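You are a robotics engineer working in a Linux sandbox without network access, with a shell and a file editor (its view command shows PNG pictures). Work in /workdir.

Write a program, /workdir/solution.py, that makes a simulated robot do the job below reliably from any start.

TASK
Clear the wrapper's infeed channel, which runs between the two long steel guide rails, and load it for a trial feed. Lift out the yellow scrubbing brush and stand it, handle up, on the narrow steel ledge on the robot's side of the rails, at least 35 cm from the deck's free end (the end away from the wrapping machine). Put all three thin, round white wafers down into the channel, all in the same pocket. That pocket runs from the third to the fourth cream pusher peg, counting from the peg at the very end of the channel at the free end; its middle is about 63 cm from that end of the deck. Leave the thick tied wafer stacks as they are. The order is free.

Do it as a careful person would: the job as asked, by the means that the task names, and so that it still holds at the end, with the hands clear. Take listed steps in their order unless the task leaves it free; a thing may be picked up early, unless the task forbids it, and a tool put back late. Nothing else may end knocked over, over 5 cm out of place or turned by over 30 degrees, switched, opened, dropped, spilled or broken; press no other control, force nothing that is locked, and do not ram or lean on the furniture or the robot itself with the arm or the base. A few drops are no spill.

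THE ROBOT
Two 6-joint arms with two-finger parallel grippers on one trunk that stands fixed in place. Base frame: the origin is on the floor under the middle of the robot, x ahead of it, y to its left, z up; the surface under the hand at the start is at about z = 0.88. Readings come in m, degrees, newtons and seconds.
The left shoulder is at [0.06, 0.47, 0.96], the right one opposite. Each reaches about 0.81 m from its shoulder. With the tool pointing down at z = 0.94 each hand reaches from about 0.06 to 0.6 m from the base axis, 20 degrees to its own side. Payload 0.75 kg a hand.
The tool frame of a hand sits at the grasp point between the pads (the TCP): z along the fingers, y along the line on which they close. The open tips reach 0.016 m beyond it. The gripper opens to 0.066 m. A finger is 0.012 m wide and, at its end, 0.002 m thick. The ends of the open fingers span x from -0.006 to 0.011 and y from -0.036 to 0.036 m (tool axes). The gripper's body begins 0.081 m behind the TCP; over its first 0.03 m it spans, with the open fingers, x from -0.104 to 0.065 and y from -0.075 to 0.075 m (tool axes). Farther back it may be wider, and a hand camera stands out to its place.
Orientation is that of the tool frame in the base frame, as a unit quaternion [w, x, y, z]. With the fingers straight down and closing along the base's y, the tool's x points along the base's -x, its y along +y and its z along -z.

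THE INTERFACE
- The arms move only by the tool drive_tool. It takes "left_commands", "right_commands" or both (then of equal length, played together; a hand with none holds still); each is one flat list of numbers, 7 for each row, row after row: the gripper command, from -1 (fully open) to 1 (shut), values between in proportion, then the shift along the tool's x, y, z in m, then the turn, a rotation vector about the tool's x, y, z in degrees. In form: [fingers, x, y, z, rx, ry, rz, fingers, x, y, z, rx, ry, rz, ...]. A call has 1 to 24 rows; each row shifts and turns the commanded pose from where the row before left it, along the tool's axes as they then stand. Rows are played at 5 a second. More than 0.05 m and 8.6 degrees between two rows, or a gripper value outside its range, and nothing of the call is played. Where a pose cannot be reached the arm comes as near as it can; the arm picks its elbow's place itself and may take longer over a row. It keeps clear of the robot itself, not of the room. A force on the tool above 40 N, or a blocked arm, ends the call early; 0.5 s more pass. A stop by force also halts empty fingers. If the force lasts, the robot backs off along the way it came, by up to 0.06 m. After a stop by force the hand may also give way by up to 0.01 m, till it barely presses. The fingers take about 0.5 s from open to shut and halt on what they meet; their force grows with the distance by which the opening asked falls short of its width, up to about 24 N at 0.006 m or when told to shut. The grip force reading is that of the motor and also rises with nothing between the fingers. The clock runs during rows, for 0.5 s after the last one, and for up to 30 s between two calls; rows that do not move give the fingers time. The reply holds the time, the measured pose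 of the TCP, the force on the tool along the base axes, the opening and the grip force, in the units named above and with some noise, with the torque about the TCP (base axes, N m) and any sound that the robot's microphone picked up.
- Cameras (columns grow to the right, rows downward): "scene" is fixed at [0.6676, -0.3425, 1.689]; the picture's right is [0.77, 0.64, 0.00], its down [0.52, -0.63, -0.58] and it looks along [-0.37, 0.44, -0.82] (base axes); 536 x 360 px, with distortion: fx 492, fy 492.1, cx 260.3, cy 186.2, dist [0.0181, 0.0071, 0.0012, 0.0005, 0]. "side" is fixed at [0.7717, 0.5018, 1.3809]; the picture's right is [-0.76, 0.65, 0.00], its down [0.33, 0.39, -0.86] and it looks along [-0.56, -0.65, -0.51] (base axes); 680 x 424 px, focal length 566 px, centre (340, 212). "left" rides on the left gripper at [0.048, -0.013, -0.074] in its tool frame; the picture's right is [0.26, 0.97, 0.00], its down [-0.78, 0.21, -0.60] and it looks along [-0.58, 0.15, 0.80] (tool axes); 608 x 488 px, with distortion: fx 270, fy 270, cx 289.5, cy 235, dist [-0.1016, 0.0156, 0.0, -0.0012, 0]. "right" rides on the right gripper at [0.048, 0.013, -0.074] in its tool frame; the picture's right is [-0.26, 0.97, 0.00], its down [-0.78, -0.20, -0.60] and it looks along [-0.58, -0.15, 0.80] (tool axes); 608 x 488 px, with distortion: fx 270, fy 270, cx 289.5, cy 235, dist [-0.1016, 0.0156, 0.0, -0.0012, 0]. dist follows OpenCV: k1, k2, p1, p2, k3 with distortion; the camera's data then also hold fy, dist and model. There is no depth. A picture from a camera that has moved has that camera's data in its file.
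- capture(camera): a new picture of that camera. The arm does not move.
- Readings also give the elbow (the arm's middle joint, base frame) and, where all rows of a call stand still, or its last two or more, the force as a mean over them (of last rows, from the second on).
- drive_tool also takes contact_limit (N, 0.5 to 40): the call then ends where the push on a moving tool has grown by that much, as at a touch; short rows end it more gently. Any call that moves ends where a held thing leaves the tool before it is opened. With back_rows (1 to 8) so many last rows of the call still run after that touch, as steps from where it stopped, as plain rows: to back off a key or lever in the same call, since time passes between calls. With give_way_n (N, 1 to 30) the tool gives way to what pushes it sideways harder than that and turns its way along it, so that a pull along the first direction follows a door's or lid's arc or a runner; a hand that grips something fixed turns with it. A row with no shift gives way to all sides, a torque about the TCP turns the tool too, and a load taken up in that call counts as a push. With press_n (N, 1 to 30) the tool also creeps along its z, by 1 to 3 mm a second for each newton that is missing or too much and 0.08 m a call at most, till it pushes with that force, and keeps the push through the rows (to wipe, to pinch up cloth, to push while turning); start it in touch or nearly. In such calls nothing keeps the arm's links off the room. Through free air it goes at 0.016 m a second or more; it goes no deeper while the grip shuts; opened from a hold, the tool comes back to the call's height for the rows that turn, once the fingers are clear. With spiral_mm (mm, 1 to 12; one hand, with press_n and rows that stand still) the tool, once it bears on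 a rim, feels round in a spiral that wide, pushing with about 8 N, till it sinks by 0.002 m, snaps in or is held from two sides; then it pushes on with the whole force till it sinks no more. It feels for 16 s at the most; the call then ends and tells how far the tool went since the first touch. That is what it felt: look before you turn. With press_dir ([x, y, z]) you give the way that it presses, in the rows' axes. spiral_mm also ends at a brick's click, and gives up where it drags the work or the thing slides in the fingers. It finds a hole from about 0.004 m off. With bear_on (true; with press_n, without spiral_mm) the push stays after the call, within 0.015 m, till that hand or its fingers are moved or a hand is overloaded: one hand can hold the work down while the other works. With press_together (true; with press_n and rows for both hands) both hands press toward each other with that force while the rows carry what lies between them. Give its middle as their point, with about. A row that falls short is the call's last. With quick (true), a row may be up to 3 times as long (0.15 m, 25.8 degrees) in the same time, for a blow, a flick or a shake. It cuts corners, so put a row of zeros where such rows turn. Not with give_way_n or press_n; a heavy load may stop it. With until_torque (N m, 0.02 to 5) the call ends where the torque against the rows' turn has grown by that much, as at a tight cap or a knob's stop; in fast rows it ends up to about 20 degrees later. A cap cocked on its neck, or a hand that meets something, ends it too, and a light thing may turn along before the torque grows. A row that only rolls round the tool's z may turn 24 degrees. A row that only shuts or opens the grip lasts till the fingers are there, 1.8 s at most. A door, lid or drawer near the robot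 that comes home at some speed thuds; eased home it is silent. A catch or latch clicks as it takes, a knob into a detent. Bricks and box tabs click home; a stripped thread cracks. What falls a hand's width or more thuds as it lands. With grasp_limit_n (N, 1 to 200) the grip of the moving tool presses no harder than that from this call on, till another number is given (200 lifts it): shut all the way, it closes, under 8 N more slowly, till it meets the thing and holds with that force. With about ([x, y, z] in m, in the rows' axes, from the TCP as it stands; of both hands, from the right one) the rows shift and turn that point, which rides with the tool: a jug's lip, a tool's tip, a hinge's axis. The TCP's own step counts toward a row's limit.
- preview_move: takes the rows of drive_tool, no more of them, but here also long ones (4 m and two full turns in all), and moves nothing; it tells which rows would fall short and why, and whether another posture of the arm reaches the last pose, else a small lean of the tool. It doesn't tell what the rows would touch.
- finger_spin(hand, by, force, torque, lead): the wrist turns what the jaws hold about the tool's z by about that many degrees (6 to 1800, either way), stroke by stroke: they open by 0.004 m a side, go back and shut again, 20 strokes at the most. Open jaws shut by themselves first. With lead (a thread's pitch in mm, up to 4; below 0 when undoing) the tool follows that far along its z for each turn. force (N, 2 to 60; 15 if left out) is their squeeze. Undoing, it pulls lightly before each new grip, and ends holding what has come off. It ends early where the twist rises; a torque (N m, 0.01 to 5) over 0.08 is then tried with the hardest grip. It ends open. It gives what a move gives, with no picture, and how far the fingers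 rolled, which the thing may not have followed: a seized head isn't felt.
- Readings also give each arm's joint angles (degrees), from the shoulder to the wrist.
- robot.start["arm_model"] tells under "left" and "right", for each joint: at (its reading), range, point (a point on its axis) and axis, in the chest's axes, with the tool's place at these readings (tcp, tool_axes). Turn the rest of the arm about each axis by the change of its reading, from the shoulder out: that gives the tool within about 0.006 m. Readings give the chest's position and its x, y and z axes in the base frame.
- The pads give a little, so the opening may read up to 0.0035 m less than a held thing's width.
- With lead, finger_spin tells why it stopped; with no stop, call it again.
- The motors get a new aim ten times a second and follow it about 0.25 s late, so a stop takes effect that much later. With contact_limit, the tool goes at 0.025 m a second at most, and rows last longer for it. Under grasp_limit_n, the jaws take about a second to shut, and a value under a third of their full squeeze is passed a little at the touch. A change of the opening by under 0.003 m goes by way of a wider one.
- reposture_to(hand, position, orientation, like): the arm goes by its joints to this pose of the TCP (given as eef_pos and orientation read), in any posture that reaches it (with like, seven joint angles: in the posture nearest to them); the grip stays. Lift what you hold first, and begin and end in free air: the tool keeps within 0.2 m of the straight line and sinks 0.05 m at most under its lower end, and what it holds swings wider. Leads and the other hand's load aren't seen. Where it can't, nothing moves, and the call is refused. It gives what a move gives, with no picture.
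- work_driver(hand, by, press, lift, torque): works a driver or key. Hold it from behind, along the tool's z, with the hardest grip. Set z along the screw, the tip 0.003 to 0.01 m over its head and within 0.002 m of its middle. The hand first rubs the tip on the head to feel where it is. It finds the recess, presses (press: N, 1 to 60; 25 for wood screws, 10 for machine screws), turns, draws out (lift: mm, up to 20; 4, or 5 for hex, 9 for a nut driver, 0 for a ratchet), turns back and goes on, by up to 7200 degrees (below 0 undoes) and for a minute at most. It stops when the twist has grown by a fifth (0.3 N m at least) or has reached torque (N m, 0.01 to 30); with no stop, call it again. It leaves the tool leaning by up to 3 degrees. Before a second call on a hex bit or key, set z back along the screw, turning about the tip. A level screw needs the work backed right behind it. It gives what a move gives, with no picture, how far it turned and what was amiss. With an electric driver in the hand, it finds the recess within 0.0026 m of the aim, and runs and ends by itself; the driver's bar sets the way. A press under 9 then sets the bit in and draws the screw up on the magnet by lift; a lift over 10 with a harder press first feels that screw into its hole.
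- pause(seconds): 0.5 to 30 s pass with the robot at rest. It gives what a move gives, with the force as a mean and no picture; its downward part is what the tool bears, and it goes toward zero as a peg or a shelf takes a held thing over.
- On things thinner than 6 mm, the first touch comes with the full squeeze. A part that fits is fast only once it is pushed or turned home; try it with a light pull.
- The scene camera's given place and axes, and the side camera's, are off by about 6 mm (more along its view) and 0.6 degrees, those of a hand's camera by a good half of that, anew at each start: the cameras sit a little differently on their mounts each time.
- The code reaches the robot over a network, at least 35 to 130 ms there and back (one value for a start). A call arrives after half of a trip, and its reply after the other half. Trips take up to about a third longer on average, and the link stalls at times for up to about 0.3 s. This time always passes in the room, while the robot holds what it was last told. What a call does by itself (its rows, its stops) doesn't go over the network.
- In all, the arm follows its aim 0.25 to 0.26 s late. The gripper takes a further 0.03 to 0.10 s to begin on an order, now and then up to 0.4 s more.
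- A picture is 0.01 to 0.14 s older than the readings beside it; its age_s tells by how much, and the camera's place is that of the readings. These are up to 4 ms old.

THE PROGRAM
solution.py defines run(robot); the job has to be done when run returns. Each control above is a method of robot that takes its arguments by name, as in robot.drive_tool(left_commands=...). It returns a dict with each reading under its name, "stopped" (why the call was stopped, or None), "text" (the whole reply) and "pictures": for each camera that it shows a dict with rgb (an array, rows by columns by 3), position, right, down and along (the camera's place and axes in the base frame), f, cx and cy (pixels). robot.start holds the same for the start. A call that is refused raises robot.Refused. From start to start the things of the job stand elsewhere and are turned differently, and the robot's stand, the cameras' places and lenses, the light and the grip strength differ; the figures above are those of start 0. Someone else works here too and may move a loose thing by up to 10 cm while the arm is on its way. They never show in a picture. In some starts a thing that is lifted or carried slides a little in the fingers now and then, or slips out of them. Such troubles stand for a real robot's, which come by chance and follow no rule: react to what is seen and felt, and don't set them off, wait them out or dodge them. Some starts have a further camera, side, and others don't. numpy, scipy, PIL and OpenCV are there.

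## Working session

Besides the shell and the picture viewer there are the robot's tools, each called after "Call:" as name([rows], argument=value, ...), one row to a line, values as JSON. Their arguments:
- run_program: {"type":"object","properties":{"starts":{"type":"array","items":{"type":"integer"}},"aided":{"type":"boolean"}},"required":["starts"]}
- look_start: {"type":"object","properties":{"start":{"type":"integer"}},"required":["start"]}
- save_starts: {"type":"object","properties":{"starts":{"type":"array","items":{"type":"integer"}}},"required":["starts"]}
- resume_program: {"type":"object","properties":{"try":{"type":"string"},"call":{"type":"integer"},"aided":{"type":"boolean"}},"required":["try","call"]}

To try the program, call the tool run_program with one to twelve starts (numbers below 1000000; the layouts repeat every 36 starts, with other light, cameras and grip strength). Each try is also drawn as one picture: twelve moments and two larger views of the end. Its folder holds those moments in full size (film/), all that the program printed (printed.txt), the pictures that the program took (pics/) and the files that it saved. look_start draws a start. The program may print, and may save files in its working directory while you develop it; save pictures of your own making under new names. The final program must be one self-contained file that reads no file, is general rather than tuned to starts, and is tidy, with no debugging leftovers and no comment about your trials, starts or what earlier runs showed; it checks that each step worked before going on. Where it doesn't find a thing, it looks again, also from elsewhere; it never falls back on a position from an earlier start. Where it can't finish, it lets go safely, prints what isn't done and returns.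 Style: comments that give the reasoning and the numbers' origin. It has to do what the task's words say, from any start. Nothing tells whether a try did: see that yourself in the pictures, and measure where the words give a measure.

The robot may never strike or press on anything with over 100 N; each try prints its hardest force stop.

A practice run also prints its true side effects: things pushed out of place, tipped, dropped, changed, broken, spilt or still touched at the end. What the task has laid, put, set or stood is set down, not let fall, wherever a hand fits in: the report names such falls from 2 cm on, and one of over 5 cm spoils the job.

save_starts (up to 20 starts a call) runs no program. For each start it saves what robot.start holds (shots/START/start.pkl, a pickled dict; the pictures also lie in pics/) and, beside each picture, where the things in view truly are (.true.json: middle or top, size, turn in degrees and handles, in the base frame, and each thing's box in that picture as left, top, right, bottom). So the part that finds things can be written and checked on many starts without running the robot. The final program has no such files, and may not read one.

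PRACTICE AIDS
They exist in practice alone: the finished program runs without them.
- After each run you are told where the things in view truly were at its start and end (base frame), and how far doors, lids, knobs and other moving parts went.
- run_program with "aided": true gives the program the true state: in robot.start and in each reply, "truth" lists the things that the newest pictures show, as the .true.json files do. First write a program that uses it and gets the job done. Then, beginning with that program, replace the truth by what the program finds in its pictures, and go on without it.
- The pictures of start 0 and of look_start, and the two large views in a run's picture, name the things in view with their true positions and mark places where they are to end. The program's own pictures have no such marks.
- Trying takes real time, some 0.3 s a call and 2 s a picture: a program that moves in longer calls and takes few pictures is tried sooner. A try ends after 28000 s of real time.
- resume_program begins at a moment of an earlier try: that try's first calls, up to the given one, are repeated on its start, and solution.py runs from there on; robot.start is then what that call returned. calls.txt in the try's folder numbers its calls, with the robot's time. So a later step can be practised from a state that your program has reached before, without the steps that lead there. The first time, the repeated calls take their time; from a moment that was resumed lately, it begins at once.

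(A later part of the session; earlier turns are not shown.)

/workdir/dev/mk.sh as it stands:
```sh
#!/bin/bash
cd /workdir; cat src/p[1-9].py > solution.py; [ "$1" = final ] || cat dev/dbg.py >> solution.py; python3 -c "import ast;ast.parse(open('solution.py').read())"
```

```bash
cd /workdir; cat src/p7.py
```

```text
# --------------------------------------------------------------------------
# The brush
# --------------------------------------------------------------------------

BRUSH_MIN_Y = FREE_END + 0.35 + 0.082       # from here on all of it is over 35 cm from the free end
BRUSH_ROOM = 0.082 + WAFER_R + 0.035        # from its middle to that of a wafer well past its end
BRUSH_CLEAR = 0.028     # over the rail or the deck: the arm may sag, and the handle slide, by 10 mm each
RAIL_GAP = 0.026        # the brush is stood this far from the rail
OUTER_LANE = -0.25      # a wafer here rests well on the deck and passes the standing brush

HANDLE_WIDTH, BODY_WIDTH = 0.022, 0.038     # between the pads: across the handle; from bristle tips to back

# A way to hold the brush: the tool's pose, the brush's pose in the tool's axes (hold), the width between
# the pads and the opening beforehand. Costs are in units of one wafer that has to be slid aside.
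Grip = collections.namedtuple("Grip", "cost tool hold width opening")


def grip_for(width):
    return 1 - 2 * width / OPENING


def clear_path(arm, poses, skin, boxes, margin):
    """Joint path through the poses if all are within reach, with some to spare, and clear by margin."""
    path = arm.solve_all(poses)
    if (path is not None and all(Q_LOW[2] + 4 < q[2] < Q_HIGH[2] - 3 and q[4] > 22 for q in path)
            and all(arm.gap(q, skin, boxes) >= margin for q in path)):
        return path
    return None


def tool_for(pose, hold):
    """The tool's pose when the brush, held so, has this pose."""
    R = pose[1] @ hold[1].T
    return pose[0] - R @ hold[0], R


def brush_for(tool, hold):
    return tool[0] + tool[1] @ hold[0], tool[1] @ hold[1]


def release_width(grip):
    """A finger that lies under the bristles has only 4 mm to open into."""
    return 0.048 if grip.width == HANDLE_WIDTH else BODY_WIDTH + 0.008


def backed_off(p, R, distance=0.045):
    return p - R[:, 2] * distance, R


def resting(x, y, z, R):
    """Pose of the brush with its middle over (x, y) and its lowest point at z."""
    return at_height([x, y] - R[:2, 2] * BRUSH_MIDDLE, z - (BRUSH_SKIN @ R[2]).min()), R


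class BrushWork(Watch):
    """Lifts the brush, also from where it may have fallen, and stands it on the ledge."""

    def __init__(self, robot):
        super().__init__(robot)
        self.brush_set_down = False     # one that has slipped out is taken up again, however it has landed

    def brush_stands(self):
        """Whether it was set down, and is seen to stand lengthwise on the ledge, far enough from the free end."""
        if not (self.brush_set_down and self.brush_measured):
            return False
        p, R = self.brush
        return (R[2, 2] > 0.98 and abs(R[1, 0]) > 0.9 and abs(p[2] - DECK) < 0.01
                and (p + BRUSH_SKIN @ R.T)[:, 1].min() > self.y0 + FREE_END + 0.352
                and EDGE + 0.075 < p[0] - self.cx < RAIL_FOOT - 0.03)

    def in_brush_way(self, y):
        """The wafers on the ledge that lie level with the brush's place at y."""
        return [w for w in self.wafers if abs(w[1] - y) < BRUSH_ROOM - 0.015 and self.surface(w)[0] == DECK]

    def brush_spots(self):
        """Places along the ledge with their costs; the best are free, and away from the pocket and the loading."""
        def cost(y):
            busy = np.clip(y, min(self.y0, 0) - 0.03, max(self.y0, 0) + 0.03)
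            behind = sum((w[1] - y) * (y - busy) > 0 for w in self.wafers)
            return (len(self.in_brush_way(y)) + 0.3 * behind
                    + 80 * max(0.0, 0.25 - abs(y - busy)) ** 2 + abs(y - self.y0))
        return {y: cost(y) for y in self.y0 + np.arange(BRUSH_MIN_Y + 0.025, 0.46, 0.02)}

    def make_room(self, wafer, y):
        """Slide a wafer past the end of the brush's place at y, or at least out beside it."""
        outer = self.cx + OUTER_LANE
        toward = np.sign(self.y0 / 2 - y)
        past = [(x, y + toward * (BRUSH_ROOM + more)) for more in (0, 0.04) for x in (outer, wafer[0])]
        return (self.slide_to(wafer, past) or wafer[0] < outer + 0.007
                or self.slide_to(wafer, [(outer, wafer[1] + dy) for dy in (0, 0.04, -0.04, 0.09, -0.09)]))

    def brush_grips(self):
        """All grips that leave the open hand clear of the brush and the machine.

        The handle is taken as deep between the pads as may be, so that it stays there if it slides.
        A brush that lies on its side has its handle on the deck, and is taken by its upper edge instead.
        """
        p, R = self.brush
        along, boxes = R[:, 0], self.boxes(brush=False)
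        across = unit(np.cross(along, UP))
        down = np.cross(along, across)
        edge = R[:, 1] * np.copysign(1, R[2, 1])

        def clear(tcp, tool, opening, margin):
            hand, body = (tcp + skin @ tool.T for skin in (hand_skin(opening), BODY))
            return (box_gap((hand - p) @ R, BRUSH_BOXES[:1]) > 0.002 and box_gap(hand, boxes) > margin
                    and box_gap((body - p) @ R, BRUSH_BOXES[1:]) > 0.003)

        for lean, flip in itertools.product((0, 15, -15, 30, -30, 42, -42, 52, -52), (1, -1)):
            ahead = along * np.tan(np.radians(lean))
            for slant in (0, 12, -12, 18, -18, 24, -24, 34, -34):
                z = unit(ahead + across * np.tan(np.radians(slant)) + down)
                tool = frame(z, flip * np.cross(z, along))
                # 13 mm are left free on each side of the handle; only 7 where it leans on a rail.
                for (opening, margin), depth in itertools.product(((0.048, 0.006), (0.036, 0.002)),
                                                                  np.arange(0.016, -0.011, -0.004)):
                    tcp = p + R[:, 2] * BRUSH_HANDLE + z * depth
                    if clear(tcp, tool, opening, margin):
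                        # What counts is how far it may slide before it is out. Between slanted
                        # jaws it also rolls as it slides; and the camera sees more from the high side.
                        spare = (depth + TIP) * np.cos(np.radians(lean))
                        cost = (150 * (0.078 - spare - opening) + abs(lean) / 100 + abs(slant) / 20 - tool[2, 0] / 4)
                        yield Grip(cost, (tcp, tool), ((p - tcp) @ tool, tool.T @ R), HANDLE_WIDTH, opening)
                        break
            # The closing jaws turn the brush square to themselves, so they may start a little askew.
            for askew in (0, 15, -15) if edge[2] > 0.5 else ():
                square, offset = frame(ahead - edge, flip * R[:, 2]), R[:, 2] * BODY_WIDTH / 2 + edge * 0.018
                tcp, tool = p + offset, matrix(along * askew) @ square
                if clear(tcp, tool, 0.058, 0.006):
                    yield Grip(1.5 + abs(lean) / 50 + abs(askew) / 15, (tcp, tool),
                               (-offset @ square, square.T @ R), BODY_WIDTH, 0.058)

    def brush_stances(self, grip):
        """Ways to set the brush down: (cost, x, axes). The best is upright, lengthwise and near the rail."""
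        R = grip.tool[1] @ grip.hold[1]
        # Held by the handle and pressed down at over 20 degrees, it would roll over. With a finger
        # under its bristles it cannot be set down flat, but from 24 degrees it rights itself.
        tilts = (0, 12, -12) if grip.width == HANDLE_WIDTH else (24, -24)
        stances = [((skew / 12) ** 2 + abs(tilt) / 5, turn(2, heading + skew) @ turn(0, tilt))
                   for heading, skew, tilt in itertools.product((90, -90), (0, 18, -18, 36, -36), tilts)]
        if grip.width == BODY_WIDTH:
            # It is righted most easily with its handle away from the robot, so it may be laid like that first.
            laid = [turn(2, swing) @ R for swing in range(-150, 181, 30)]
            stances += [(25 - 10 * stance[0, 2], stance) for stance in laid if stance[0, 2] > R[0, 2] + 0.5]
        for (cost, stance), nearer in itertools.product(stances, (0, 0.045)):
            x = self.cx + RAIL_FOOT - RAIL_GAP - ((BRUSH_SKIN - UP * BRUSH_MIDDLE) @ stance[0]).max() - nearer
            if x > self.cx + EDGE + 0.055:
                yield cost + np.linalg.norm(rotvec(stance @ R.T)) / 45 + 60 * nearer, x, stance

    def plan_legs(self, arm, grip, x, y, stance):
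        """Joint paths that take the brush up, across to the ledge, along it, and nearly down; or None."""
        boxes = self.boxes(brush=False)
        end = tool_for(resting(x, y, DECK, stance), grip.hold)
        if not clear_path(arm, [end, backed_off(*end)], hand_skin(release_width(grip)), boxes, 0.003):
            return None
        p, R = brush_for(grip.tool, grip.hold)
        middle, lowest = (p + R[:, 2] * BRUSH_MIDDLE)[:2], (p + BRUSH_SKIN @ R.T)[:, 2].min()
        swing = rotvec(stance @ R.T)
        scale = np.array([1, 1, 1.4, 0.003 * np.linalg.norm(swing) + 1e-6])    # 6 degrees count as 18 mm
        for floor, early in itertools.product((DECK, RAIL_TOP), (1, 0.5, 0)):
            # Each key is x and y of the brush's middle, its lowest z, and the share of its turn.
            start, lifted = [*middle, lowest, 0], [*middle, max(lowest + 0.001, floor + BRUSH_CLEAR), 0]
            across = [x, middle[1], floor + BRUSH_CLEAR, early]
            # Should it slip out, it had better not be high; once it has its stance it fits beside the rail.
            low = [x, middle[1], DECK + BRUSH_CLEAR, 1] if early == 1 else across
            over, down = [x, y, DECK + BRUSH_CLEAR, 1], [x, y, DECK + 0.014, 1]
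            legs = [[resting(*key[:3], matrix(swing * key[3]) @ R)
                     for key in subdivide(keys * scale, 0.018)[1:] / scale]
                    for keys in map(np.array, ([start, lifted], [lifted, across, low], [low, over], [over, down]))]
            tools = [tool_for(pose, grip.hold) for leg in legs for pose in leg]
            path = arm.solve_all([grip.tool] + tools) and clear_path(arm, tools, hand_skin(grip.width), boxes, 0.003)
            if path and all(box_gap(bp + BRUSH_SKIN @ bR.T, boxes) > 0.008 for leg in legs[1:] for bp, bR in leg):
                return np.split(np.array(path), np.cumsum([len(leg) for leg in legs[:-1]]))
        return None

    def brush_moves(self, grips, spots):
        """The feasible moves, cheapest first, with one of the grips (arm, Grip) to one of the spots."""
        # Far over on the other arm's side, an arm is too stretched to feel the brush touch down.
        options = [(grip.cost + cost + spots[y] + 15 * max(0.0, -y * arm.side - 0.05), arm, grip, x, y, stance)
                   for arm, grip in grips for cost, x, stance in self.brush_stances(grip) for y in spots]
        for _, arm, grip, x, y, stance in sorted(options, key=lambda option: option[0]):
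            if y in spots and (legs := self.plan_legs(arm, grip, x, y, stance)):
                yield arm, grip, y, legs

    def brush_approach(self, arm, grip):
        """Joints from which to look at the brush, those at this grip and those with the brush lifted; or None."""
        (p, R), (bp, bR) = grip.tool, self.brush
        points = bp + BRUSH_SKIN @ bR.T
        floor = RAIL_TOP if points[:, 0].max() > self.cx + RAIL_FOOT else DECK
        poses = [(p - R[:, 2] * 0.06 + UP * 0.02, R), (p, R), (p + UP * (floor + BRUSH_CLEAR - points[:, 2].min()), R)]
        return clear_path(arm, poses, hand_skin(grip.opening), self.boxes(brush=False), 0.002)

    def choose_brush_move(self, spots):
        """The arm, the grip and the spot; wafers that are in the way there are slid aside."""
        grips = [(arm, grip._replace(cost=grip.cost + max(0.0, STRETCHED - path[-1][2]) / 15))
                 for grip in self.brush_grips() for arm in self.arms if (path := self.brush_approach(arm, grip))]
        for arm, grip, y, _ in self.brush_moves(grips, spots):
            if all(self.make_room(wafer, y) for wafer in self.in_brush_way(y)):
                return arm, grip, y
            del spots[y]
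        raise Setback("the brush is out of reach")

    def take_brush(self, arm, grip):
        self.go(arm, self.brush_approach(arm, grip)[0], grip=-1)
        self.brush_measured = False
        for short, step in ((0.035, 0.015), (0.0, 0.008)):
            # It may have been moved meanwhile, so what shows of it from here has to be where it should.
            match, count = brush_overlap(self.snap(arm), *self.brush)
            if match < 0.4 * count:
                raise Setback("the brush is not where it was")
            arm.line(backed_off(*grip.tool, short)[0], step=step, grip=grip_for(grip.opening))
            arm.settle(0.003)
        self.brush_set_down = False
        arm.set_grip(1, touching=True)
        if abs(arm.width - grip.width) > 0.007:
            raise Setback("the jaws did not close on the brush as meant")

    def watch_grip(self, arm, grip):
        """Look at the brush in hand; returns the grip, renewed if it has plainly shifted between the pads."""
        if arm.width < grip.width / 2:
            raise Setback("the brush slipped out")
        p, R = fit_held_brush(self.snap(arm), grip.hold)
        # The fit is good to about 3 mm and 5 degrees, which is up to 9 mm at the bristles.
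        shift = np.linalg.norm(p - grip.hold[0] + BRUSH_SKIN @ (R - grip.hold[1]).T, axis=1).max()
        return grip._replace(tool=arm.pose(arm.target), hold=(p, R)) if shift > 0.012 else grip

    def carry_brush(self, spots):
        arm, grip, y = self.choose_brush_move(spots)
        self.take_brush(arm, grip)
        spots = {other: 10 * abs(other - y) for other in spots if other == y or not self.in_brush_way(other)}
        planned, legs = None, []
        # Set down after it has rolled in the fingers, it would tip over. So it is looked at
        # after every leg; if it has shifted, the legs are planned anew and caught up with.
        for stage in range(7):
            if grip is not planned:
                move = next(self.brush_moves([(arm, grip)], spots), None)
                if move is None:
                    raise Setback("the brush cannot be carried on")
                planned, legs = grip, move[3]
                arm.load = grip.hold[0] + BRUSH_SKIN @ grip.hold[1].T
            if not legs:
                break
            due = len(legs) - max(0, 3 - stage)
            try:
                arm.follow(np.vstack(legs[:due]))
            finally:
                self.brush = brush_for(arm.pose(), grip.hold)
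            legs, grip = legs[due:], self.watch_grip(arm, grip)
        arm.touch_down(0.024)
        self.brush_set_down = True
        arm.let_go(grip_for(release_width(grip)))
        # Straight back, or a finger would hook the handle.
        arm.line(backed_off(*arm.pose(arm.target))[0], step=0.008)
        arm.withdraw(self.boxes())
        self.find_brush()

    def shift_brush(self):
        """Stand the brush elsewhere, since it may hide a wafer or bar its way."""
        self.find_brush()
        self.carry_brush({y: cost for y, cost in self.brush_spots().items() if abs(y - self.brush[0][1]) > 0.2})

    def move_brush(self):
        self.find_brush()
        # One that had to be set down askew takes a second move.
        for _ in range(2):
            if not self.brush_stands():
                self.search_ledge(3 - self.loaded, sides=1)
                self.carry_brush(self.brush_spots())
        if not self.brush_stands():
            raise Setback("the brush does not stand on the ledge")
```

```bash
cd /workdir; dev/mk.sh; awk 'length>120' solution.py | head -3; cat dev/sum.sh; python3 -c "
import random; random.seed(5)
for b in range(3): print([ (l+36*random.randrange(300,27000)) for l in [(34+b+3*i)%36 for i in range(12)]])"
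```

```text
        if r is not None or not enter: print('%6.1f #%d' % (_G['clock'], _G['n']), ' ' * _G['depth'] + '<' + name, _fmt(r))
            print('cx y0', self.cx, self.y0, 'wafers', _fmt(self.wafers)); [print(a.name, a.cal.round(3)) for a in self.arms]
        if name == 'find_brush': print('   brush X %.3f' % ((self.brush[0] + self.brush[1][:, 2] * 0.042)[0] - self.cx), (self.brush[0] + self.brush[1][:, 2] * 0.042).round(3), self.brush[1][:, 0].round(2), self.brush[1][:, 2].round(2))
#!/bin/bash
for d in /workdir/runs/$1_*; do echo "== ${d##*/} $(grep -E '^(Done|Not done)' $d/printed.txt) $(grep -E '^end' $d/printed.txt | cut -c1-24)"; grep -E "Setback|STOP|Error|SOUND|not flat|glimpse|WHELD" $d/printed.txt | cut -c1-130 | uniq -c | head -${2:-12}; done
[745630, 312121, 885820, 433735, 948826, 825277, 883600, 779959, 636070, 45025, 560080, 926167]
[304595, 776342, 71969, 195812, 144335, 449366, 564137, 301664, 459959, 652238, 131105, 687848]
[304920, 26247, 873330, 266445, 492276, 340503, 225594, 914097, 470220, 199071, 909606, 951153]
```

Call:
run_program(starts=[745630,312121,885820,433735,948826,825277,883600,779959,636070,45025,560080,926167])

```text
start 745630: the program ran to its end; ended at 426 s after 252 calls; force stops 0; side effects: none; picture: runs/033_start745630/film.png
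truly, at the start (base frame, m): scrubbing brush middle [0.7, 0.272, 0.922], turned 90.0 degrees; rear ledge top [0.505, 0.57, 0.88], turned 90.0 degrees; single sago wafer middle [0.46, 0.301, 0.882], turned -97.0 degrees; single sago wafer middle [0.542, 0.053, 0.882], turned 87.0 degrees; single sago wafer middle [0.472, -0.057, 0.882], turned 119.0 degrees; chain pusher middle [0.7, 0.385, 0.882], slid to -0.0 (shut -0.104, open 0.004); chain pusher middle [0.7, 0.17, 0.882], slid to -0.0 (shut -0.104, open 0.004)
truly, at the end (base frame, m): scrubbing brush middle [0.536, 0.55, 0.922], turned 89.0 degrees; rear ledge top [0.505, 0.57, 0.88], turned 90.0 degrees; single sago wafer middle [0.696, 0.253, 0.887], turned -152.0 degrees; tail feed pocket top [0.7, 0.277, 0.88], turned 90.0 degrees; single sago wafer middle [0.703, 0.245, 0.882], turned 34.0 degrees; single sago wafer middle [0.702, 0.243, 0.891], turned 71.0 degrees
truly, parts that move: chain pusher slides from -104 (shut) to 4 (open) mm: -0 at the start, -0 to -0 on the way, -0 at the end; chain carrier slides from -793 (shut) to 1320 (open) mm: 0 at the start, 0 to 0 on the way, 0 at the end; chain carrier slides from -578 (shut) to 1534 (open) mm: 0 at the start, 0 to 0 on the way, 0 at the end; sliding guide rail slides from 0 (shut) to 30 (open) mm: 0 at the start, 0 to 0 on the way, 0 at the end; chain carrier slides from -890 (shut) to 1223 (open) mm: 0 at the start, 0 to 0 on the way, 0 at the end; chain carrier slides from -460 (shut) to 1653 (open) mm: 0 at the start, 0 to 0 on the way, 0 at the end; chain carrier slides from -363 (shut) to 1749 (open) mm: 0 at the start, 0 to 0 on the way, 0 at the end; chain carrier slides from -244 (shut) to 1868 (open) mm: 0 at the start, 0 to 0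 on the way, 0 at the end
                                                                                                                                                                                                                                                                                                                                                                                                                                                                                                                                                                                                                                                                                                                                                                                                                                                                                                                                                                                                                                                                                                                                                                                                                                                                                                                                                                                                                                                                                                                                                                                                                                                                                                                                                                                                                                                                                                                                                                                                                                                                                                                                                                                                                                                                                                                                                                                                                                                                      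                                                                                                                            .

start 312121: the program ran to its end; ended at 518 s after 319 calls; force stops 0; side effects: none; picture: runs/033_start312121/film.png
truly, at the start (base frame, m): scrubbing brush middle [0.6, 0.072, 0.922], turned 90.0 degrees; rear ledge top [0.405, 0.37, 0.88], turned 90.0 degrees; single sago wafer middle [0.397, 0.223, 0.882], turned -77.0 degrees; tail feed pocket top [0.6, 0.077, 0.88], turned 90.0 degrees; single sago wafer middle [0.407, 0.009, 0.882], turned -118.0 degrees; single sago wafer middle [0.364, -0.153, 0.882], turned 24.0 degrees; chain pusher middle [0.6, 0.185, 0.882], slid to -0.0 (shut -0.104, open 0.004); chain pusher middle [0.6, -0.03, 0.882], slid to -0.0 (shut -0.104, open 0.004); chain pusher middle [0.6, -0.245, 0.882], slid to -0.0 (shut -0.104, open 0.004); chain pusher middle [0.6, 0.4, 0.882], slid to -0.0 (shut -0.104, open 0.004)
truly, at the end (base frame, m): scrubbing brush middle [0.434, 0.365, 0.922], turned -90.0 degrees; rear ledge top [0.405, 0.37, 0.88], turned 90.0 degrees; single sago wafer middle [0.598, 0.037, 0.882], turned -156.0 degrees; tail feed pocket top [0.6, 0.077, 0.88], turned 90.0 degrees; single sago wafer middle [0.597, 0.035, 0.887], turned 163.0 degrees; single sago wafer middle [0.596, 0.037, 0.891], turned -57.0 degrees; fanned tied wafer stack middle [0.6, 0.454, 0.916], turned 90.0 degrees; medium tied wafer stack middle [0.4, 0.75, 0.917], turned 90.0 degrees; wafer crumb middle [0.502, 0.212, 0.926], turned 95.0 degrees; chain pusher middle [0.6, 0.4, 0.882], slid to -0.0 (shut -0.104, open 0.004); chain pusher middle [0.6, -0.459, 0.873], slid to -0.0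 (shut -0.095, open 0.013); long tied wafer stack middle [0.6, 0.667, 0.916], turned 90.0 degrees
truly, parts that move: chain pusher slides from -104 (shut) to 4 (open) mm: -0 at the start, -0 to -0 on the way, -0 at the end; sliding guide rail slides from 0 (shut) to 30 (open) mm: 0 at the start, 0 to 0 on the way, 0 at the end; chain pusher slides from -95 (shut) to 13 (open) mm: -0 at the start, -0 to -0 on the way, -0 at the end; tail clamp knob turns from 0 (shut) to 180 (open) degrees: 0 at the start, 0 to 0 on the way, 0 at the end; chain carrier slides from -363 (shut) to 1749 (open) mm: 0 at the start, 0 to 0 on the way, 0 at the end; chain carrier slides from -460 (shut) to 1653 (open) mm: 0 at the start, 0 to 0 on the way, -0 at the end; chain pusher slides from -4 (shut) to 104 (open) mm: -0 at the start, -0 to -0 on the way, -0 at the end; chain carrier slides from -244 (shut) to 1868 (open) mm: 0 at the start, 0 to 0 on the way, 0 at the end
                                                                                                                                                                                                                                                                                                                                                                                                                                                                                                                                                                                                                                                                                                                                                                                                                                                                                                                                                                                                                                                                                                                                                                                                                                                                                                                                                                                                                                                                                    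                                                                                                                                                                                                                                                                                                                                                                                                                                                                                                                                                                                                                                                                                                                                                                                                                                                                                                                                                                                                                                                                                                              .

start 885820: the program ran to its end; ended at 469 s after 283 calls; force stops 0; side effects: none; picture: runs/033_start885820/film.png
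truly, at the start (base frame, m): scrubbing brush middle [0.6, 0.072, 0.922], turned 90.0 degrees; rear ledge top [0.405, 0.37, 0.88], turned 90.0 degrees; single sago wafer middle [0.408, 0.15, 0.882], turned 51.0 degrees; single sago wafer middle [0.373, -0.051, 0.882], turned -93.0 degrees; single sago wafer middle [0.369, -0.153, 0.882], turned 83.0 degrees; chain pusher middle [0.6, -0.03, 0.882], slid to -0.0 (shut -0.104, open 0.004); chain pusher middle [0.6, -0.245, 0.882], slid to -0.0 (shut -0.104, open 0.004); chain pusher middle [0.6, 0.185, 0.882], slid to -0.0 (shut -0.104, open 0.004); chain carrier middle [0.596, -0.127, 0.794], slid to 0.0 (shut -0.363, open 1.749)
truly, at the end (base frame, m): scrubbing brush middle [0.435, 0.349, 0.922], turned 90.0 degrees; rear ledge top [0.405, 0.37, 0.88], turned 90.0 degrees; single sago wafer middle [0.6, 0.037, 0.882], turned -27.0 degrees; tail feed pocket top [0.6, 0.077, 0.88], turned 90.0 degrees; single sago wafer middle [0.602, 0.037, 0.887], turned -173.0 degrees; single sago wafer middle [0.6, 0.038, 0.891], turned 1.0 degrees; fanned tied wafer stack middle [0.6, 0.454, 0.916], turned 90.0 degrees; medium tied wafer stack middle [0.4, 0.75, 0.917], turned 90.0 degrees; chain pusher middle [0.6, 0.4, 0.882], slid to -0.0 (shut -0.104, open 0.004); chain pusher middle [0.6, -0.459, 0.873], slid to -0.0 (shut -0.095, open 0.013); long tied wafer stack middle [0.6, 0.667, 0.916], turned 90.0 degrees
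truly, parts that move: chain pusher slides from -104 (shut) to 4 (open) mm: -0 at the start, -0 to -0 on the way, -0 at the end; chain carrier slides from -363 (shut) to 1749 (open) mm: 0 at the start, 0 to 0 on the way, 0 at the end; chain pusher slides from -95 (shut) to 13 (open) mm: -0 at the start, -0 to -0 on the way, -0 at the end; sliding guide rail slides from 0 (shut) to 30 (open) mm: 0 at the start, 0 to 0 on the way, 0 at the end; chain carrier slides from -890 (shut) to 1223 (open) mm: 0 at the start, 0 to 0 on the way, 0 at the end; chain carrier slides from -793 (shut) to 1320 (open) mm: 0 at the start, 0 to 0 on the way, 0 at the end; chain carrier slides from -578 (shut) to 1534 (open) mm: 0 at the start, 0 to 0 on the way, 0 at the end; chain pusher slides from -4 (shut) to 104 (open) mm: -0 at the start, -0 to -0 on the way, -0 at the end
                                                                                                                                                                                                                                                                                                                                                                                                                                                                                                                                                                                                                                                                                                                                                                                                                                                                                                                                                                                                                                                                                                                                                                                                                                                                                                                                                                                                                                                                                                                                                                                         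                                                                                                                                                                                                                                                                                                                                                                                                                                                                                                                                                                                                                                                                                                                                                                                                                                                                                                                                                                                                         .

start 433735: the program ran to its end; ended at 406 s after 242 calls; force stops 0; side effects: none; picture: runs/033_start433735/film.png
truly, at the start (base frame, m): scrubbing brush middle [0.65, 0.222, 0.922], turned 90.0 degrees; rear ledge top [0.455, 0.52, 0.88], turned 90.0 degrees; single sago wafer middle [0.41, 0.189, 0.882], turned 91.0 degrees; tail feed pocket top [0.65, 0.227, 0.88], turned 90.0 degrees; single sago wafer middle [0.467, 0.036, 0.882], turned -172.0 degrees; single sago wafer middle [0.416, -0.063, 0.882], turned 84.0 degrees; medium tied wafer stack middle [0.45, 0.9, 0.917], turned 90.0 degrees; long tied wafer stack middle [0.45, 1.05, 0.917], turned 90.0 degrees; chain pusher middle [0.65, -0.095, 0.882], slid to -0.0 (shut -0.104, open 0.004); long tied wafer stack middle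 [0.65, 0.817, 0.916], turned 90.0 degrees
truly, at the end (base frame, m): scrubbing brush middle [0.462, 0.555, 0.922], turned 73.0 degrees; rear ledge top [0.455, 0.52, 0.88], turned 90.0 degrees; single sago wafer middle [0.653, 0.188, 0.882], turned 38.0 degrees; tail feed pocket top [0.65, 0.227, 0.88], turned 90.0 degrees; single sago wafer middle [0.653, 0.183, 0.887], turned 134.0 degrees; single sago wafer middle [0.652, 0.192, 0.891], turned 25.0 degrees
truly, parts that move: chain pusher slides from -104 (shut) to 4 (open) mm: -0 at the start, -0 to -0 on the way, -0 at the end; sliding guide rail slides from 0 (shut) to 30 (open) mm: 0 at the start, 0 to 0 on the way, 0 at the end; chain carrier slides from -793 (shut) to 1320 (open) mm: 0 at the start, 0 to 0 on the way, 0 at the end; chain carrier slides from -578 (shut) to 1534 (open) mm: 0 at the start, 0 to 0 on the way, 0 at the end; chain carrier slides from -460 (shut) to 1653 (open) mm: 0 at the start, 0 to 0 on the way, 0 at the end; chain carrier slides from -363 (shut) to 1749 (open) mm: 0 at the start, 0 to 0 on the way, 0 at the end; chain pusher slides from -95 (shut) to 13 (open) mm: -0 at the start, -0 to -0 on the way, -0 at the end; tail clamp knob turns from 0 (shut) to 180 (open) degrees: 0 at the start, 0 to 0 on the way, 0 at the end
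                                                                                                                                                                                                                                                                                                                                                                                                                                                                                                                                                                                                                                                                                                                                                                                                                                                                                                                                                                                                                                                                                                                                                                                                                                                                                                                                                                                                                                                                                                                                                                                                                                                                                                                                                                                                                                                                                                                                                                                                                                                                                                                                                                                                                                                                                                                                                                                                                                                                                                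                                                                                                  .

start 948826: the program ran to its end; ended at 460 s after 280 calls; force stops 0; side effects: none; picture: runs/033_start948826/film.png
truly, at the start (base frame, m): scrubbing brush middle [0.65, 0.222, 0.922], turned 90.0 degrees; rear ledge top [0.455, 0.52, 0.88], turned 90.0 degrees; single sago wafer middle [0.482, 0.109, 0.882], turned 76.0 degrees; tail feed pocket top [0.65, 0.227, 0.88], turned 90.0 degrees; single sago wafer middle [0.484, -0.006, 0.882], turned -22.0 degrees; single sago wafer middle [0.493, -0.117, 0.882], turned -161.0 degrees; medium tied wafer stack middle [0.45, 0.9, 0.917], turned 90.0 degrees; long tied wafer stack middle [0.45, 1.05, 0.917], turned 90.0 degrees; long tied wafer stack middle [0.65, 0.817, 0.916], turned 90.0 degrees; chain pusher middle [0.65, -0.095, 0.882], slid to -0.0 (shut -0.104, open 0.004); chain pusher middle [0.65, 0.765, 0.882], slid to -0.0 (shut -0.104, open 0.004)
truly, at the end (base frame, m): scrubbing brush middle [0.486, 0.592, 0.922], turned 88.0 degrees; rear ledge top [0.455, 0.52, 0.88], turned 90.0 degrees; single sago wafer middle [0.653, 0.189, 0.882], turned 20.0 degrees; tail feed pocket top [0.65, 0.227, 0.88], turned 90.0 degrees; single sago wafer middle [0.653, 0.185, 0.887], turned -76.0 degrees; single sago wafer middle [0.652, 0.19, 0.891], turned 144.0 degrees
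truly, parts that move: chain pusher slides from -104 (shut) to 4 (open) mm: -0 at the start, -0 to -0 on the way, -0 at the end; chain carrier slides from -793 (shut) to 1320 (open) mm: 0 at the start, 0 to 0 on the way, 0 at the end; sliding guide rail slides from 0 (shut) to 30 (open) mm: 0 at the start, 0 to 0 on the way, 0 at the end; chain carrier slides from -675 (shut) to 1438 (open) mm: 0 at the start, 0 to 0 on the way, 0 at the end; chain carrier slides from -578 (shut) to 1534 (open) mm: 0 at the start, 0 to 0 on the way, 0 at the end; chain pusher slides from -95 (shut) to 13 (open) mm: -0 at the start, -0 to -0 on the way, -0 at the end; tail clamp knob turns from 0 (shut) to 180 (open) degrees: 0 at the start, 0 to 0 on the way, 0 at the end; chain carrier slides from -363 (shut) to 1749 (open) mm: 0 at the start, 0 to 0 on the way, 0 at the end
                                                                                                                                                                                                                                                                                                                                                                                                                                                                                                                                                                                                                                                                                                                                                                                                                                                                                                                                                                                                                                                                                                                                                                                                                                                                                                                                                                                                                                                                                                                                                                                       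                                                                                                                                                                                                                                                                                                                                                                                                                                                                                                                                                                                                                                                                                                                                                                                                                                                                                                                                                                                                           .

start 825277: the program ran to its end; ended at 410 s after 260 calls; force stops 0; side effects: none; picture: runs/033_start825277/film.png
truly, at the start (base frame, m): scrubbing brush middle [0.6, -0.228, 0.922], turned 90.0 degrees; rear ledge top [0.405, 0.07, 0.88], turned 90.0 degrees; single sago wafer middle [0.409, 0.067, 0.882], turned 20.0 degrees; tail feed pocket top [0.6, -0.223, 0.88], turned 90.0 degrees; single sago wafer middle [0.404, -0.154, 0.882], turned 12.0 degrees; single sago wafer middle [0.363, -0.257, 0.882], turned -168.0 degrees; medium tied wafer stack middle [0.4, 0.45, 0.917], turned 90.0 degrees; long tied wafer stack middle [0.4, 0.6, 0.917], turned 90.0 degrees; long tied wafer stack middle [0.6, 0.367, 0.916], turned 90.0 degrees; chain pusher middle [0.6, 0.53, 0.882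], slid to -0.0 (shut -0.104, open 0.004); short tied wafer stack middle [0.6, 0.63, 0.916], turned 90.0 degrees; chain pusher middle [0.6, 0.315, 0.882], slid to -0.0 (shut -0.104, open 0.004); chain pusher middle [0.6, -0.33, 0.882], slid to -0.0 (shut -0.104, open 0.004); chain pusher middle [0.6, -0.115, 0.882], slid to -0.0 (shut -0.104, open 0.004); chain pusher middle [0.6, 0.744, 0.882], slid to -0.0 (shut -0.104, open 0.004); fanned tied wafer stack middle [0.6, 0.154, 0.916], turned 90.0 degrees
truly, at the end (base frame, m): scrubbing brush middle [0.438, -0.394, 0.922], turned 90.0 degrees; rear ledge top [0.405, 0.07, 0.88], turned 90.0 degrees; single sago wafer middle [0.602, -0.178, 0.891], turned 99.0 degrees; tail feed pocket top [0.6, -0.223, 0.88], turned 90.0 degrees; single sago wafer middle [0.6, -0.176, 0.887], turned 90.0 degrees; single sago wafer middle [0.598, -0.188, 0.882], turned -90.0 degrees; medium tied wafer stack middle [0.4, 0.45, 0.917], turned 90.0 degrees; long tied wafer stack middle [0.4, 0.6, 0.917], turned 90.0 degrees; long tied wafer stack middle [0.6, 0.367, 0.916], turned 90.0 degrees; short tied wafer stack middle [0.6, 0.63, 0.916], turned 90.0 degrees; chain pusher middle [0.6, 0.53, 0.882], slid to -0.0 (shut -0.104, open 0.004); chain pusher middle [0.6, -0.546, 0.882], slid to -0.0 (shut -0.104, open 0.004)
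truly, parts that move: chain pusher slides from -104 (shut) to 4 (open) mm: -0 at the start, -0 to -0 on the way, -0 at the end; sliding guide rail slides from 0 (shut) to 30 (open) mm: 0 at the start, 0 to 0 on the way, 0 at the end; tail clamp knob turns from 0 (shut) to 180 (open) degrees: 0 at the start, 0 to 0 on the way, 0 at the end; chain carrier slides from -460 (shut) to 1653 (open) mm: 0 at the start, 0 to 0 on the way, 0 at the end; chain carrier slides from -363 (shut) to 1749 (open) mm: 0 at the start, 0 to 0 on the way, 0 at the end; chain pusher slides from -95 (shut) to 13 (open) mm: -0 at the start, -0 to -0 on the way, -0 at the end; chain carrier slides from -148 (shut) to 1965 (open) mm: 0 at the start, 0 to 0 on the way, 0 at the end; chain carrier slides from -244 (shut) to 1868 (open) mm: 0 at the start, 0 to 0 on the way, 0 at the end
                                                                                                                                                                                                                                                                                                                                                                                                                                                                                                                                                                                                                                                                                                                                                                                                                                                                                                                                                                                                                                                                                                                                                                                                                                                                                                                                                                                                                                                                                                                                                                                       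                                                                                                                                                                                                                                                                                                                                                                                                                                                                                                                                                                                                                                                                                                                                                                                                                                                                                                                                                                                                           .

start 883600: the program ran to its end; ended at 441 s after 264 calls; force stops 0; side effects: none; picture: runs/033_start883600/film.png
truly, at the start (base frame, m): scrubbing brush middle [0.55, -0.078, 0.922], turned 90.0 degrees; rear ledge top [0.355, 0.22, 0.88], turned 90.0 degrees; single sago wafer middle [0.313, 0.142, 0.882], turned 174.0 degrees; tail feed pocket top [0.55, -0.073, 0.88], turned 90.0 degrees; single sago wafer middle [0.354, 0.029, 0.882], turned 148.0 degrees; single sago wafer middle [0.374, -0.188, 0.882], turned -8.0 degrees; chain pusher middle [0.55, -0.18, 0.882], slid to -0.0 (shut -0.104, open 0.004); chain pusher middle [0.55, 0.035, 0.882], slid to -0.0 (shut -0.104, open 0.004); chain pusher middle [0.55, 0.25, 0.882], slid to -0.0 (shut -0.104, open 0.004);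 fanned tied wafer stack middle [0.55, 0.304, 0.916], turned 90.0 degrees; chain pusher middle [0.55, -0.395, 0.882], slid to -0.0 (shut -0.104, open 0.004); chain carrier middle [0.546, -0.277, 0.794], slid to 0.0 (shut -0.363, open 1.749); chain carrier middle [0.546, 0.035, 0.794], slid to 0.0 (shut -0.675, open 1.438); sliding guide rail middle [0.623, 0.287, 0.903], slid to 0.0 (shut 0.0, open 0.03)
truly, at the end (base frame, m): scrubbing brush middle [0.391, -0.245, 0.922], turned 90.0 degrees; rear ledge top [0.355, 0.22, 0.88], turned 90.0 degrees; single sago wafer middle [0.552, -0.035, 0.891], turned -108.0 degrees; tail feed pocket top [0.55, -0.073, 0.88], turned 90.0 degrees; single sago wafer middle [0.55, -0.034, 0.887], turned -128.0 degrees; single sago wafer middle [0.552, -0.036, 0.882], turned 71.0 degrees; medium tied wafer stack middle [0.35, 0.6, 0.917], turned 90.0 degrees; long tied wafer stack middle [0.55, 0.517, 0.916], turned 90.0 degrees; chain pusher middle [0.55, 0.465, 0.882], slid to -0.0 (shut -0.104, open 0.004); chain pusher middle [0.55, -0.395, 0.882], slid to -0.0 (shut -0.104, open 0.004); fanned tied wafer stack middle [0.55, 0.304, 0.916], turned 90.0 degrees; long tied wafer stack middle [0.35, 0.75, 0.917], turned 90.0 degrees; chain pusher middle [0.55, -0.609, 0.873], slid to -0.0 (shut -0.095, open 0.013)
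truly, parts that move: chain pusher slides from -104 (shut) to 4 (open) mm: -0 at the start, -0 to -0 on the way, -0 at the end; chain carrier slides from -363 (shut) to 1749 (open) mm: 0 at the start, 0 to 0 on the way, 0 at the end; chain carrier slides from -675 (shut) to 1438 (open) mm: 0 at the start, 0 to 0 on the way, 0 at the end; sliding guide rail slides from 0 (shut) to 30 (open) mm: 0 at the start, 0 to 0 on the way, 0 at the end; chain pusher slides from -95 (shut) to 13 (open) mm: -0 at the start, -0 to -0 on the way, -0 at the end; chain carrier slides from -244 (shut) to 1868 (open) mm: 0 at the start, 0 to 0 on the way, 0 at the end; chain carrier slides from -148 (shut) to 1965 (open) mm: 0 at the start, 0 to 0 on the way, 0 at the end; tail clamp knob turns from 0 (shut) to 180 (open) degrees: 0 at the start, 0 to 0 on the way, 0 at the end
                                                                                                                                                                                                                                                                                                                                                                                                                                                                                                                                                                                                                                                                                                                                                                                                                                                                                                                                                                                                                                                                                                                                                                                                                                                                                                                                                                                                                                                                                                                                                                                       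                                                                                                                                                                                                                                                                                                                                                                                                                                                                                                                                                                                                                                                                                                                                                                                                                                                                                                                                                                                                           .

start 779959: the program ran to its end; ended at 530 s after 299 calls; force stops 0; side effects: none; picture: runs/033_start779959/film.png
truly, at the start (base frame, m): scrubbing brush middle [0.55, 0.022, 0.922], turned 90.0 degrees; rear ledge top [0.355, 0.32, 0.88], turned 90.0 degrees; single sago wafer middle [0.36, 0.116, 0.882], turned 23.0 degrees; tail feed pocket top [0.55, 0.027, 0.88], turned 90.0 degrees; single sago wafer middle [0.371, -0.114, 0.882], turned 26.0 degrees; single sago wafer middle [0.312, -0.242, 0.882], turned 44.0 degrees; wafer crumb middle [0.452, 0.162, 0.926], turned 95.0 degrees; chain pusher middle [0.55, -0.08, 0.882], slid to -0.0 (shut -0.104, open 0.004); chain pusher middle [0.55, -0.295, 0.882], slid to -0.0 (shut -0.104, open 0.004); chain pusher middle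 [0.55, 0.135, 0.882], slid to -0.0 (shut -0.104, open 0.004); chain carrier middle [0.546, -0.177, 0.794], slid to 0.0 (shut -0.363, open 1.749); chain carrier middle [0.546, -0.08, 0.794], slid to 0.0 (shut -0.46, open 1.653); chain carrier middle [0.546, -0.295, 0.794], slid to 0.0 (shut -0.244, open 1.868); chain carrier middle [0.546, 0.135, 0.794], slid to 0.0 (shut -0.675, open 1.438); chain carrier middle [0.546, 0.038, 0.794], slid to 0.0 (shut -0.578, open 1.534); chain pusher middle [0.55, 0.35, 0.882], slid to -0.0 (shut -0.104, open 0.004)
truly, at the end (base frame, m): scrubbing brush middle [0.391, 0.297, 0.922], turned 89.0 degrees; rear ledge top [0.355, 0.32, 0.88], turned 90.0 degrees; single sago wafer middle [0.546, -0.011, 0.882], turned -60.0 degrees; tail feed pocket top [0.55, 0.027, 0.88], turned 90.0 degrees; single sago wafer middle [0.553, -0.025, 0.887], turned -54.0 degrees; single sago wafer middle [0.551, -0.011, 0.891], turned -36.0 degrees; fanned tied wafer stack middle [0.55, 0.404, 0.916], turned 90.0 degrees; medium tied wafer stack middle [0.35, 0.7, 0.917], turned 90.0 degrees; long tied wafer stack middle [0.55, 0.617, 0.916], turned 90.0 degrees; chain pusher middle [0.55, 0.35, 0.882], slid to -0.0 (shut -0.104, open 0.004); chain pusher middle [0.55, -0.509, 0.873], slid to -0.0 (shut -0.095, open 0.013); sliding guide rail middle [0.623, 0.387, 0.903], slid to 0.0 (shut 0.0, open 0.03); chain pusher middle [0.55, -0.295, 0.882], slid to -0.0 (shut -0.104, open 0.004)
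truly, parts that move: chain pusher slides from -104 (shut) to 4 (open) mm: -0 at the start, -0 to -0 on the way, -0 at the end; chain carrier slides from -363 (shut) to 1749 (open) mm: 0 at the start, 0 to 0 on the way, 0 at the end; chain carrier slides from -460 (shut) to 1653 (open) mm: 0 at the start, 0 to 0 on the way, 0 at the end; chain carrier slides from -244 (shut) to 1868 (open) mm: 0 at the start, 0 to 0 on the way, 0 at the end; chain carrier slides from -675 (shut) to 1438 (open) mm: 0 at the start, 0 to 0 on the way, 0 at the end; chain carrier slides from -578 (shut) to 1534 (open) mm: 0 at the start, 0 to 0 on the way, 0 at the end; chain pusher slides from -95 (shut) to 13 (open) mm: -0 at the start, -0 to -0 on the way, -0 at the end; sliding guide rail slides from 0 (shut) to 30 (open) mm: 0 at the start, 0 to 0 on the way, 0 at the end
                                                                                                                                                                                                                                                                                                                                                                                                                                                                                                                                                                                                                                                                                                                                                                                                                                                                                                                                                                                                                                                                                                                                                                                                                                                                                                                                                                                                                                                                                                                                                                                         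                                                                                                                                                                                                                                                                                                                                                                                                                                                                                                                                                                                                                                                                                                                                                                                                                                                                                                                                                                                                         .

start 636070: the program ran to its end; ended at 443 s after 269 calls; force stops 0; side effects: none; picture: runs/033_start636070/film.png
truly, at the start (base frame, m): scrubbing brush middle [0.55, 0.022, 0.922], turned 90.0 degrees; rear ledge top [0.355, 0.32, 0.88], turned 90.0 degrees; single sago wafer middle [0.389, -0.052, 0.882], turned 58.0 degrees; single sago wafer middle [0.34, -0.166, 0.882], turned -14.0 degrees; single sago wafer middle [0.309, -0.263, 0.882], turned -179.0 degrees; wafer crumb middle [0.452, 0.162, 0.926], turned 95.0 degrees; chain pusher middle [0.55, -0.08, 0.882], slid to -0.0 (shut -0.104, open 0.004); chain pusher middle [0.55, -0.295, 0.882], slid to -0.0 (shut -0.104, open 0.004); chain pusher middle [0.55, 0.135, 0.882], slid to -0.0 (shut -0.104, open 0.004);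 chain carrier middle [0.546, -0.177, 0.794], slid to 0.0 (shut -0.363, open 1.749); chain carrier middle [0.546, -0.08, 0.794], slid to 0.0 (shut -0.46, open 1.653); chain carrier middle [0.546, -0.295, 0.794], slid to 0.0 (shut -0.244, open 1.868); chain carrier middle [0.546, 0.038, 0.794], slid to 0.0 (shut -0.578, open 1.534); chain carrier middle [0.546, 0.135, 0.794], slid to 0.0 (shut -0.675, open 1.438)
truly, at the end (base frame, m): scrubbing brush middle [0.385, 0.297, 0.922], turned 90.0 degrees; rear ledge top [0.355, 0.32, 0.88], turned 90.0 degrees; single sago wafer middle [0.551, -0.011, 0.882], turned -19.0 degrees; tail feed pocket top [0.55, 0.027, 0.88], turned 90.0 degrees; single sago wafer middle [0.55, -0.012, 0.887], turned -91.0 degrees; single sago wafer middle [0.546, -0.009, 0.891], turned 105.0 degrees; fanned tied wafer stack middle [0.55, 0.404, 0.916], turned 90.0 degrees; medium tied wafer stack middle [0.35, 0.7, 0.917], turned 90.0 degrees; long tied wafer stack middle [0.55, 0.617, 0.916], turned 90.0 degrees; chain pusher middle [0.55, -0.509, 0.873], slid to -0.0 (shut -0.095, open 0.013); chain pusher middle [0.55, 0.565, 0.882], slid to -0.0 (shut -0.104, open 0.004); chain pusher middle [0.55, 0.35, 0.882], slid to -0.0 (shut -0.104, open 0.004); sliding guide rail middle [0.623, 0.387, 0.903], slid to 0.0 (shut 0.0, open 0.03); chain pusher middle [0.55, -0.295, 0.882], slid to -0.0 (shut -0.104, open 0.004)
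truly, parts that move: chain pusher slides from -104 (shut) to 4 (open) mm: -0 at the start, -0 to -0 on the way, -0 at the end; chain carrier slides from -363 (shut) to 1749 (open) mm: 0 at the start, 0 to 0 on the way, 0 at the end; chain carrier slides from -460 (shut) to 1653 (open) mm: 0 at the start, 0 to 0 on the way, 0 at the end; chain carrier slides from -244 (shut) to 1868 (open) mm: 0 at the start, 0 to 0 on the way, 0 at the end; chain carrier slides from -578 (shut) to 1534 (open) mm: 0 at the start, 0 to 0 on the way, 0 at the end; chain carrier slides from -675 (shut) to 1438 (open) mm: 0 at the start, 0 to 0 on the way, 0 at the end; chain pusher slides from -95 (shut) to 13 (open) mm: -0 at the start, -0 to -0 on the way, -0 at the end; sliding guide rail slides from 0 (shut) to 30 (open) mm: 0 at the start, 0 to 0 on the way, 0 at the end
                                                                                                                                                                                                                                                                                                                                                                                                                                                                                                                                                                                                                                                                                                                                                                                                                                                                                                                                                                                                                                                                                                                                                                                                                                                                                                                                                                                                                                                                                                                                                                                         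                                                                                                                                                                                                                                                                                                                                                                                                                                                                                                                                                                                                                                                                                                                                                                                                                                                                                                                                                                                                         .

start 45025: the program ran to its end; ended at 468 s after 293 calls; force stops 0; side effects: none; picture: runs/033_start45025/film.png
truly, at the start (base frame, m): scrubbing brush middle [0.55, -0.178, 0.922], turned 90.0 degrees; rear ledge top [0.355, 0.12, 0.88], turned 90.0 degrees; single sago wafer middle [0.356, 0.126, 0.882], turned 111.0 degrees; tail feed pocket top [0.55, -0.173, 0.88], turned 90.0 degrees; single sago wafer middle [0.319, -0.124, 0.882], turned -109.0 degrees; single sago wafer middle [0.317, -0.236, 0.882], turned -69.0 degrees; chain pusher middle [0.55, -0.28, 0.882], slid to -0.0 (shut -0.104, open 0.004); chain pusher middle [0.55, -0.065, 0.882], slid to -0.0 (shut -0.104, open 0.004); fanned tied wafer stack middle [0.55, 0.204, 0.916], turned 90.0 degrees; chain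 pusher middle [0.55, 0.15, 0.882], slid to -0.0 (shut -0.104, open 0.004); chain pusher middle [0.55, -0.495, 0.882], slid to -0.0 (shut -0.104, open 0.004); sliding guide rail middle [0.623, 0.187, 0.903], slid to 0.0 (shut 0.0, open 0.03)
truly, at the end (base frame, m): scrubbing brush middle [0.386, -0.343, 0.922], turned 90.0 degrees; rear ledge top [0.355, 0.12, 0.88], turned 90.0 degrees; single sago wafer middle [0.548, -0.13, 0.891], turned -178.0 degrees; tail feed pocket top [0.55, -0.173, 0.88], turned 90.0 degrees; single sago wafer middle [0.549, -0.129, 0.887], turned -28.0 degrees; single sago wafer middle [0.546, -0.14, 0.882], turned 11.0 degrees; medium tied wafer stack middle [0.35, 0.5, 0.917], turned 90.0 degrees; long tied wafer stack middle [0.35, 0.65, 0.917], turned 90.0 degrees; long tied wafer stack middle [0.55, 0.417, 0.916], turned 90.0 degrees; chain pusher middle [0.55, -0.495, 0.882], slid to -0.0 (shut -0.104, open 0.004); chain pusher middle [0.55, 0.365, 0.882], slid to -0.0 (shut -0.104, open 0.004); short tied wafer stack middle [0.55, 0.68, 0.916], turned 90.0 degrees; chain pusher middle [0.55, -0.28, 0.882], slid to -0.0 (shut -0.104, open 0.004)
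truly, parts that move: chain pusher slides from -104 (shut) to 4 (open) mm: -0 at the start, -0 to -0 on the way, -0 at the end; sliding guide rail slides from 0 (shut) to 30 (open) mm: 0 at the start, 0 to 0 on the way, 0 at the end; chain pusher slides from -95 (shut) to 13 (open) mm: -0 at the start, -0 to -0 on the way, -0 at the end; tail clamp knob turns from 0 (shut) to 180 (open) degrees: 0 at the start, 0 to 0 on the way, 0 at the end; chain carrier slides from -460 (shut) to 1653 (open) mm: 0 at the start, 0 to 0 on the way, 0 at the end; chain carrier slides from -363 (shut) to 1749 (open) mm: 0 at the start, 0 to 0 on the way, 0 at the end; chain carrier slides from -675 (shut) to 1438 (open) mm: 0 at the start, 0 to 0 on the way, 0 at the end; chain pusher slides from -4 (shut) to 104 (open) mm: -0 at the start, -0 to -0 on the way, -0 at the end
                                                                                                                                                                                                                                                                                                                                                                                                                                                                                                                                                                                                                                                                                                                                                                                                                                                                                                                                                                                                                                                                                                                                                                                                                                                                                                                                                                                                                                                                                                                                                                                       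                                                                                                                                                                                                                                                                                                                                                                                                                                                                                                                                                                                                                                                                                                                                                                                                                                                                                                                                                                                                           .

start 560080: the program ran to its end; ended at 436 s after 260 calls; force stops 0; side effects: none; picture: runs/033_start560080/film.png
truly, at the start (base frame, m): scrubbing brush middle [0.55, 0.122, 0.922], turned 90.0 degrees; rear ledge top [0.355, 0.42, 0.88], turned 90.0 degrees; single sago wafer middle [0.384, 0.196, 0.882], turned 29.0 degrees; tail feed pocket top [0.55, 0.127, 0.88], turned 90.0 degrees; single sago wafer middle [0.38, 0.074, 0.882], turned -47.0 degrees; single sago wafer middle [0.311, -0.171, 0.882], turned 74.0 degrees; chain pusher middle [0.55, 0.235, 0.882], slid to -0.0 (shut -0.104, open 0.004); chain pusher middle [0.55, 0.02, 0.882], slid to -0.0 (shut -0.104, open 0.004); chain pusher middle [0.55, -0.195, 0.882], slid to -0.0 (shut -0.104, open 0.004); chain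 carrier middle [0.546, -0.076, 0.794], slid to 0.0 (shut -0.363, open 1.749); chain carrier middle [0.545, 0.235, 0.794], slid to 0.0 (shut -0.675, open 1.438); chain carrier middle [0.545, 0.02, 0.794], slid to 0.0 (shut -0.46, open 1.653); chain carrier middle [0.546, -0.195, 0.794], slid to 0.0 (shut -0.244, open 1.868)
truly, at the end (base frame, m): scrubbing brush middle [0.389, 0.396, 0.922], turned 90.0 degrees; rear ledge top [0.355, 0.42, 0.88], turned 90.0 degrees; single sago wafer middle [0.548, 0.09, 0.882], turned -52.0 degrees; tail feed pocket top [0.55, 0.127, 0.88], turned 90.0 degrees; single sago wafer middle [0.553, 0.083, 0.887], turned -126.0 degrees; single sago wafer middle [0.552, 0.094, 0.891], turned -8.0 degrees; fanned tied wafer stack middle [0.55, 0.504, 0.916], turned 90.0 degrees; wafer crumb middle [0.452, 0.262, 0.926], turned 95.0 degrees; chain pusher middle [0.55, 0.45, 0.882], slid to -0.0 (shut -0.104, open 0.004); chain pusher middle [0.55, -0.408, 0.873], slid to -0.0 (shut -0.095, open 0.013); sliding guide rail middle [0.623, 0.488, 0.903], slid to 0.0 (shut 0.0, open 0.03); long tied wafer stack middle [0.55, 0.717, 0.916], turned 90.0 degrees
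truly, parts that move: chain pusher slides from -104 (shut) to 4 (open) mm: -0 at the start, -0 to -0 on the way, -0 at the end; chain carrier slides from -363 (shut) to 1749 (open) mm: 0 at the start, 0 to 0 on the way, 0 at the end; chain carrier slides from -675 (shut) to 1438 (open) mm: 0 at the start, 0 to 0 on the way, 0 at the end; chain carrier slides from -460 (shut) to 1653 (open) mm: 0 at the start, 0 to 0 on the way, 0 at the end; chain carrier slides from -244 (shut) to 1868 (open) mm: 0 at the start, 0 to 0 on the way, 0 at the end; sliding guide rail slides from 0 (shut) to 30 (open) mm: 0 at the start, 0 to 0 on the way, 0 at the end; chain pusher slides from -95 (shut) to 13 (open) mm: -0 at the start, -0 to -0 on the way, -0 at the end; chain carrier slides from -890 (shut) to 1223 (open) mm: 0 at the start, 0 to 0 on the way, 0 at the end
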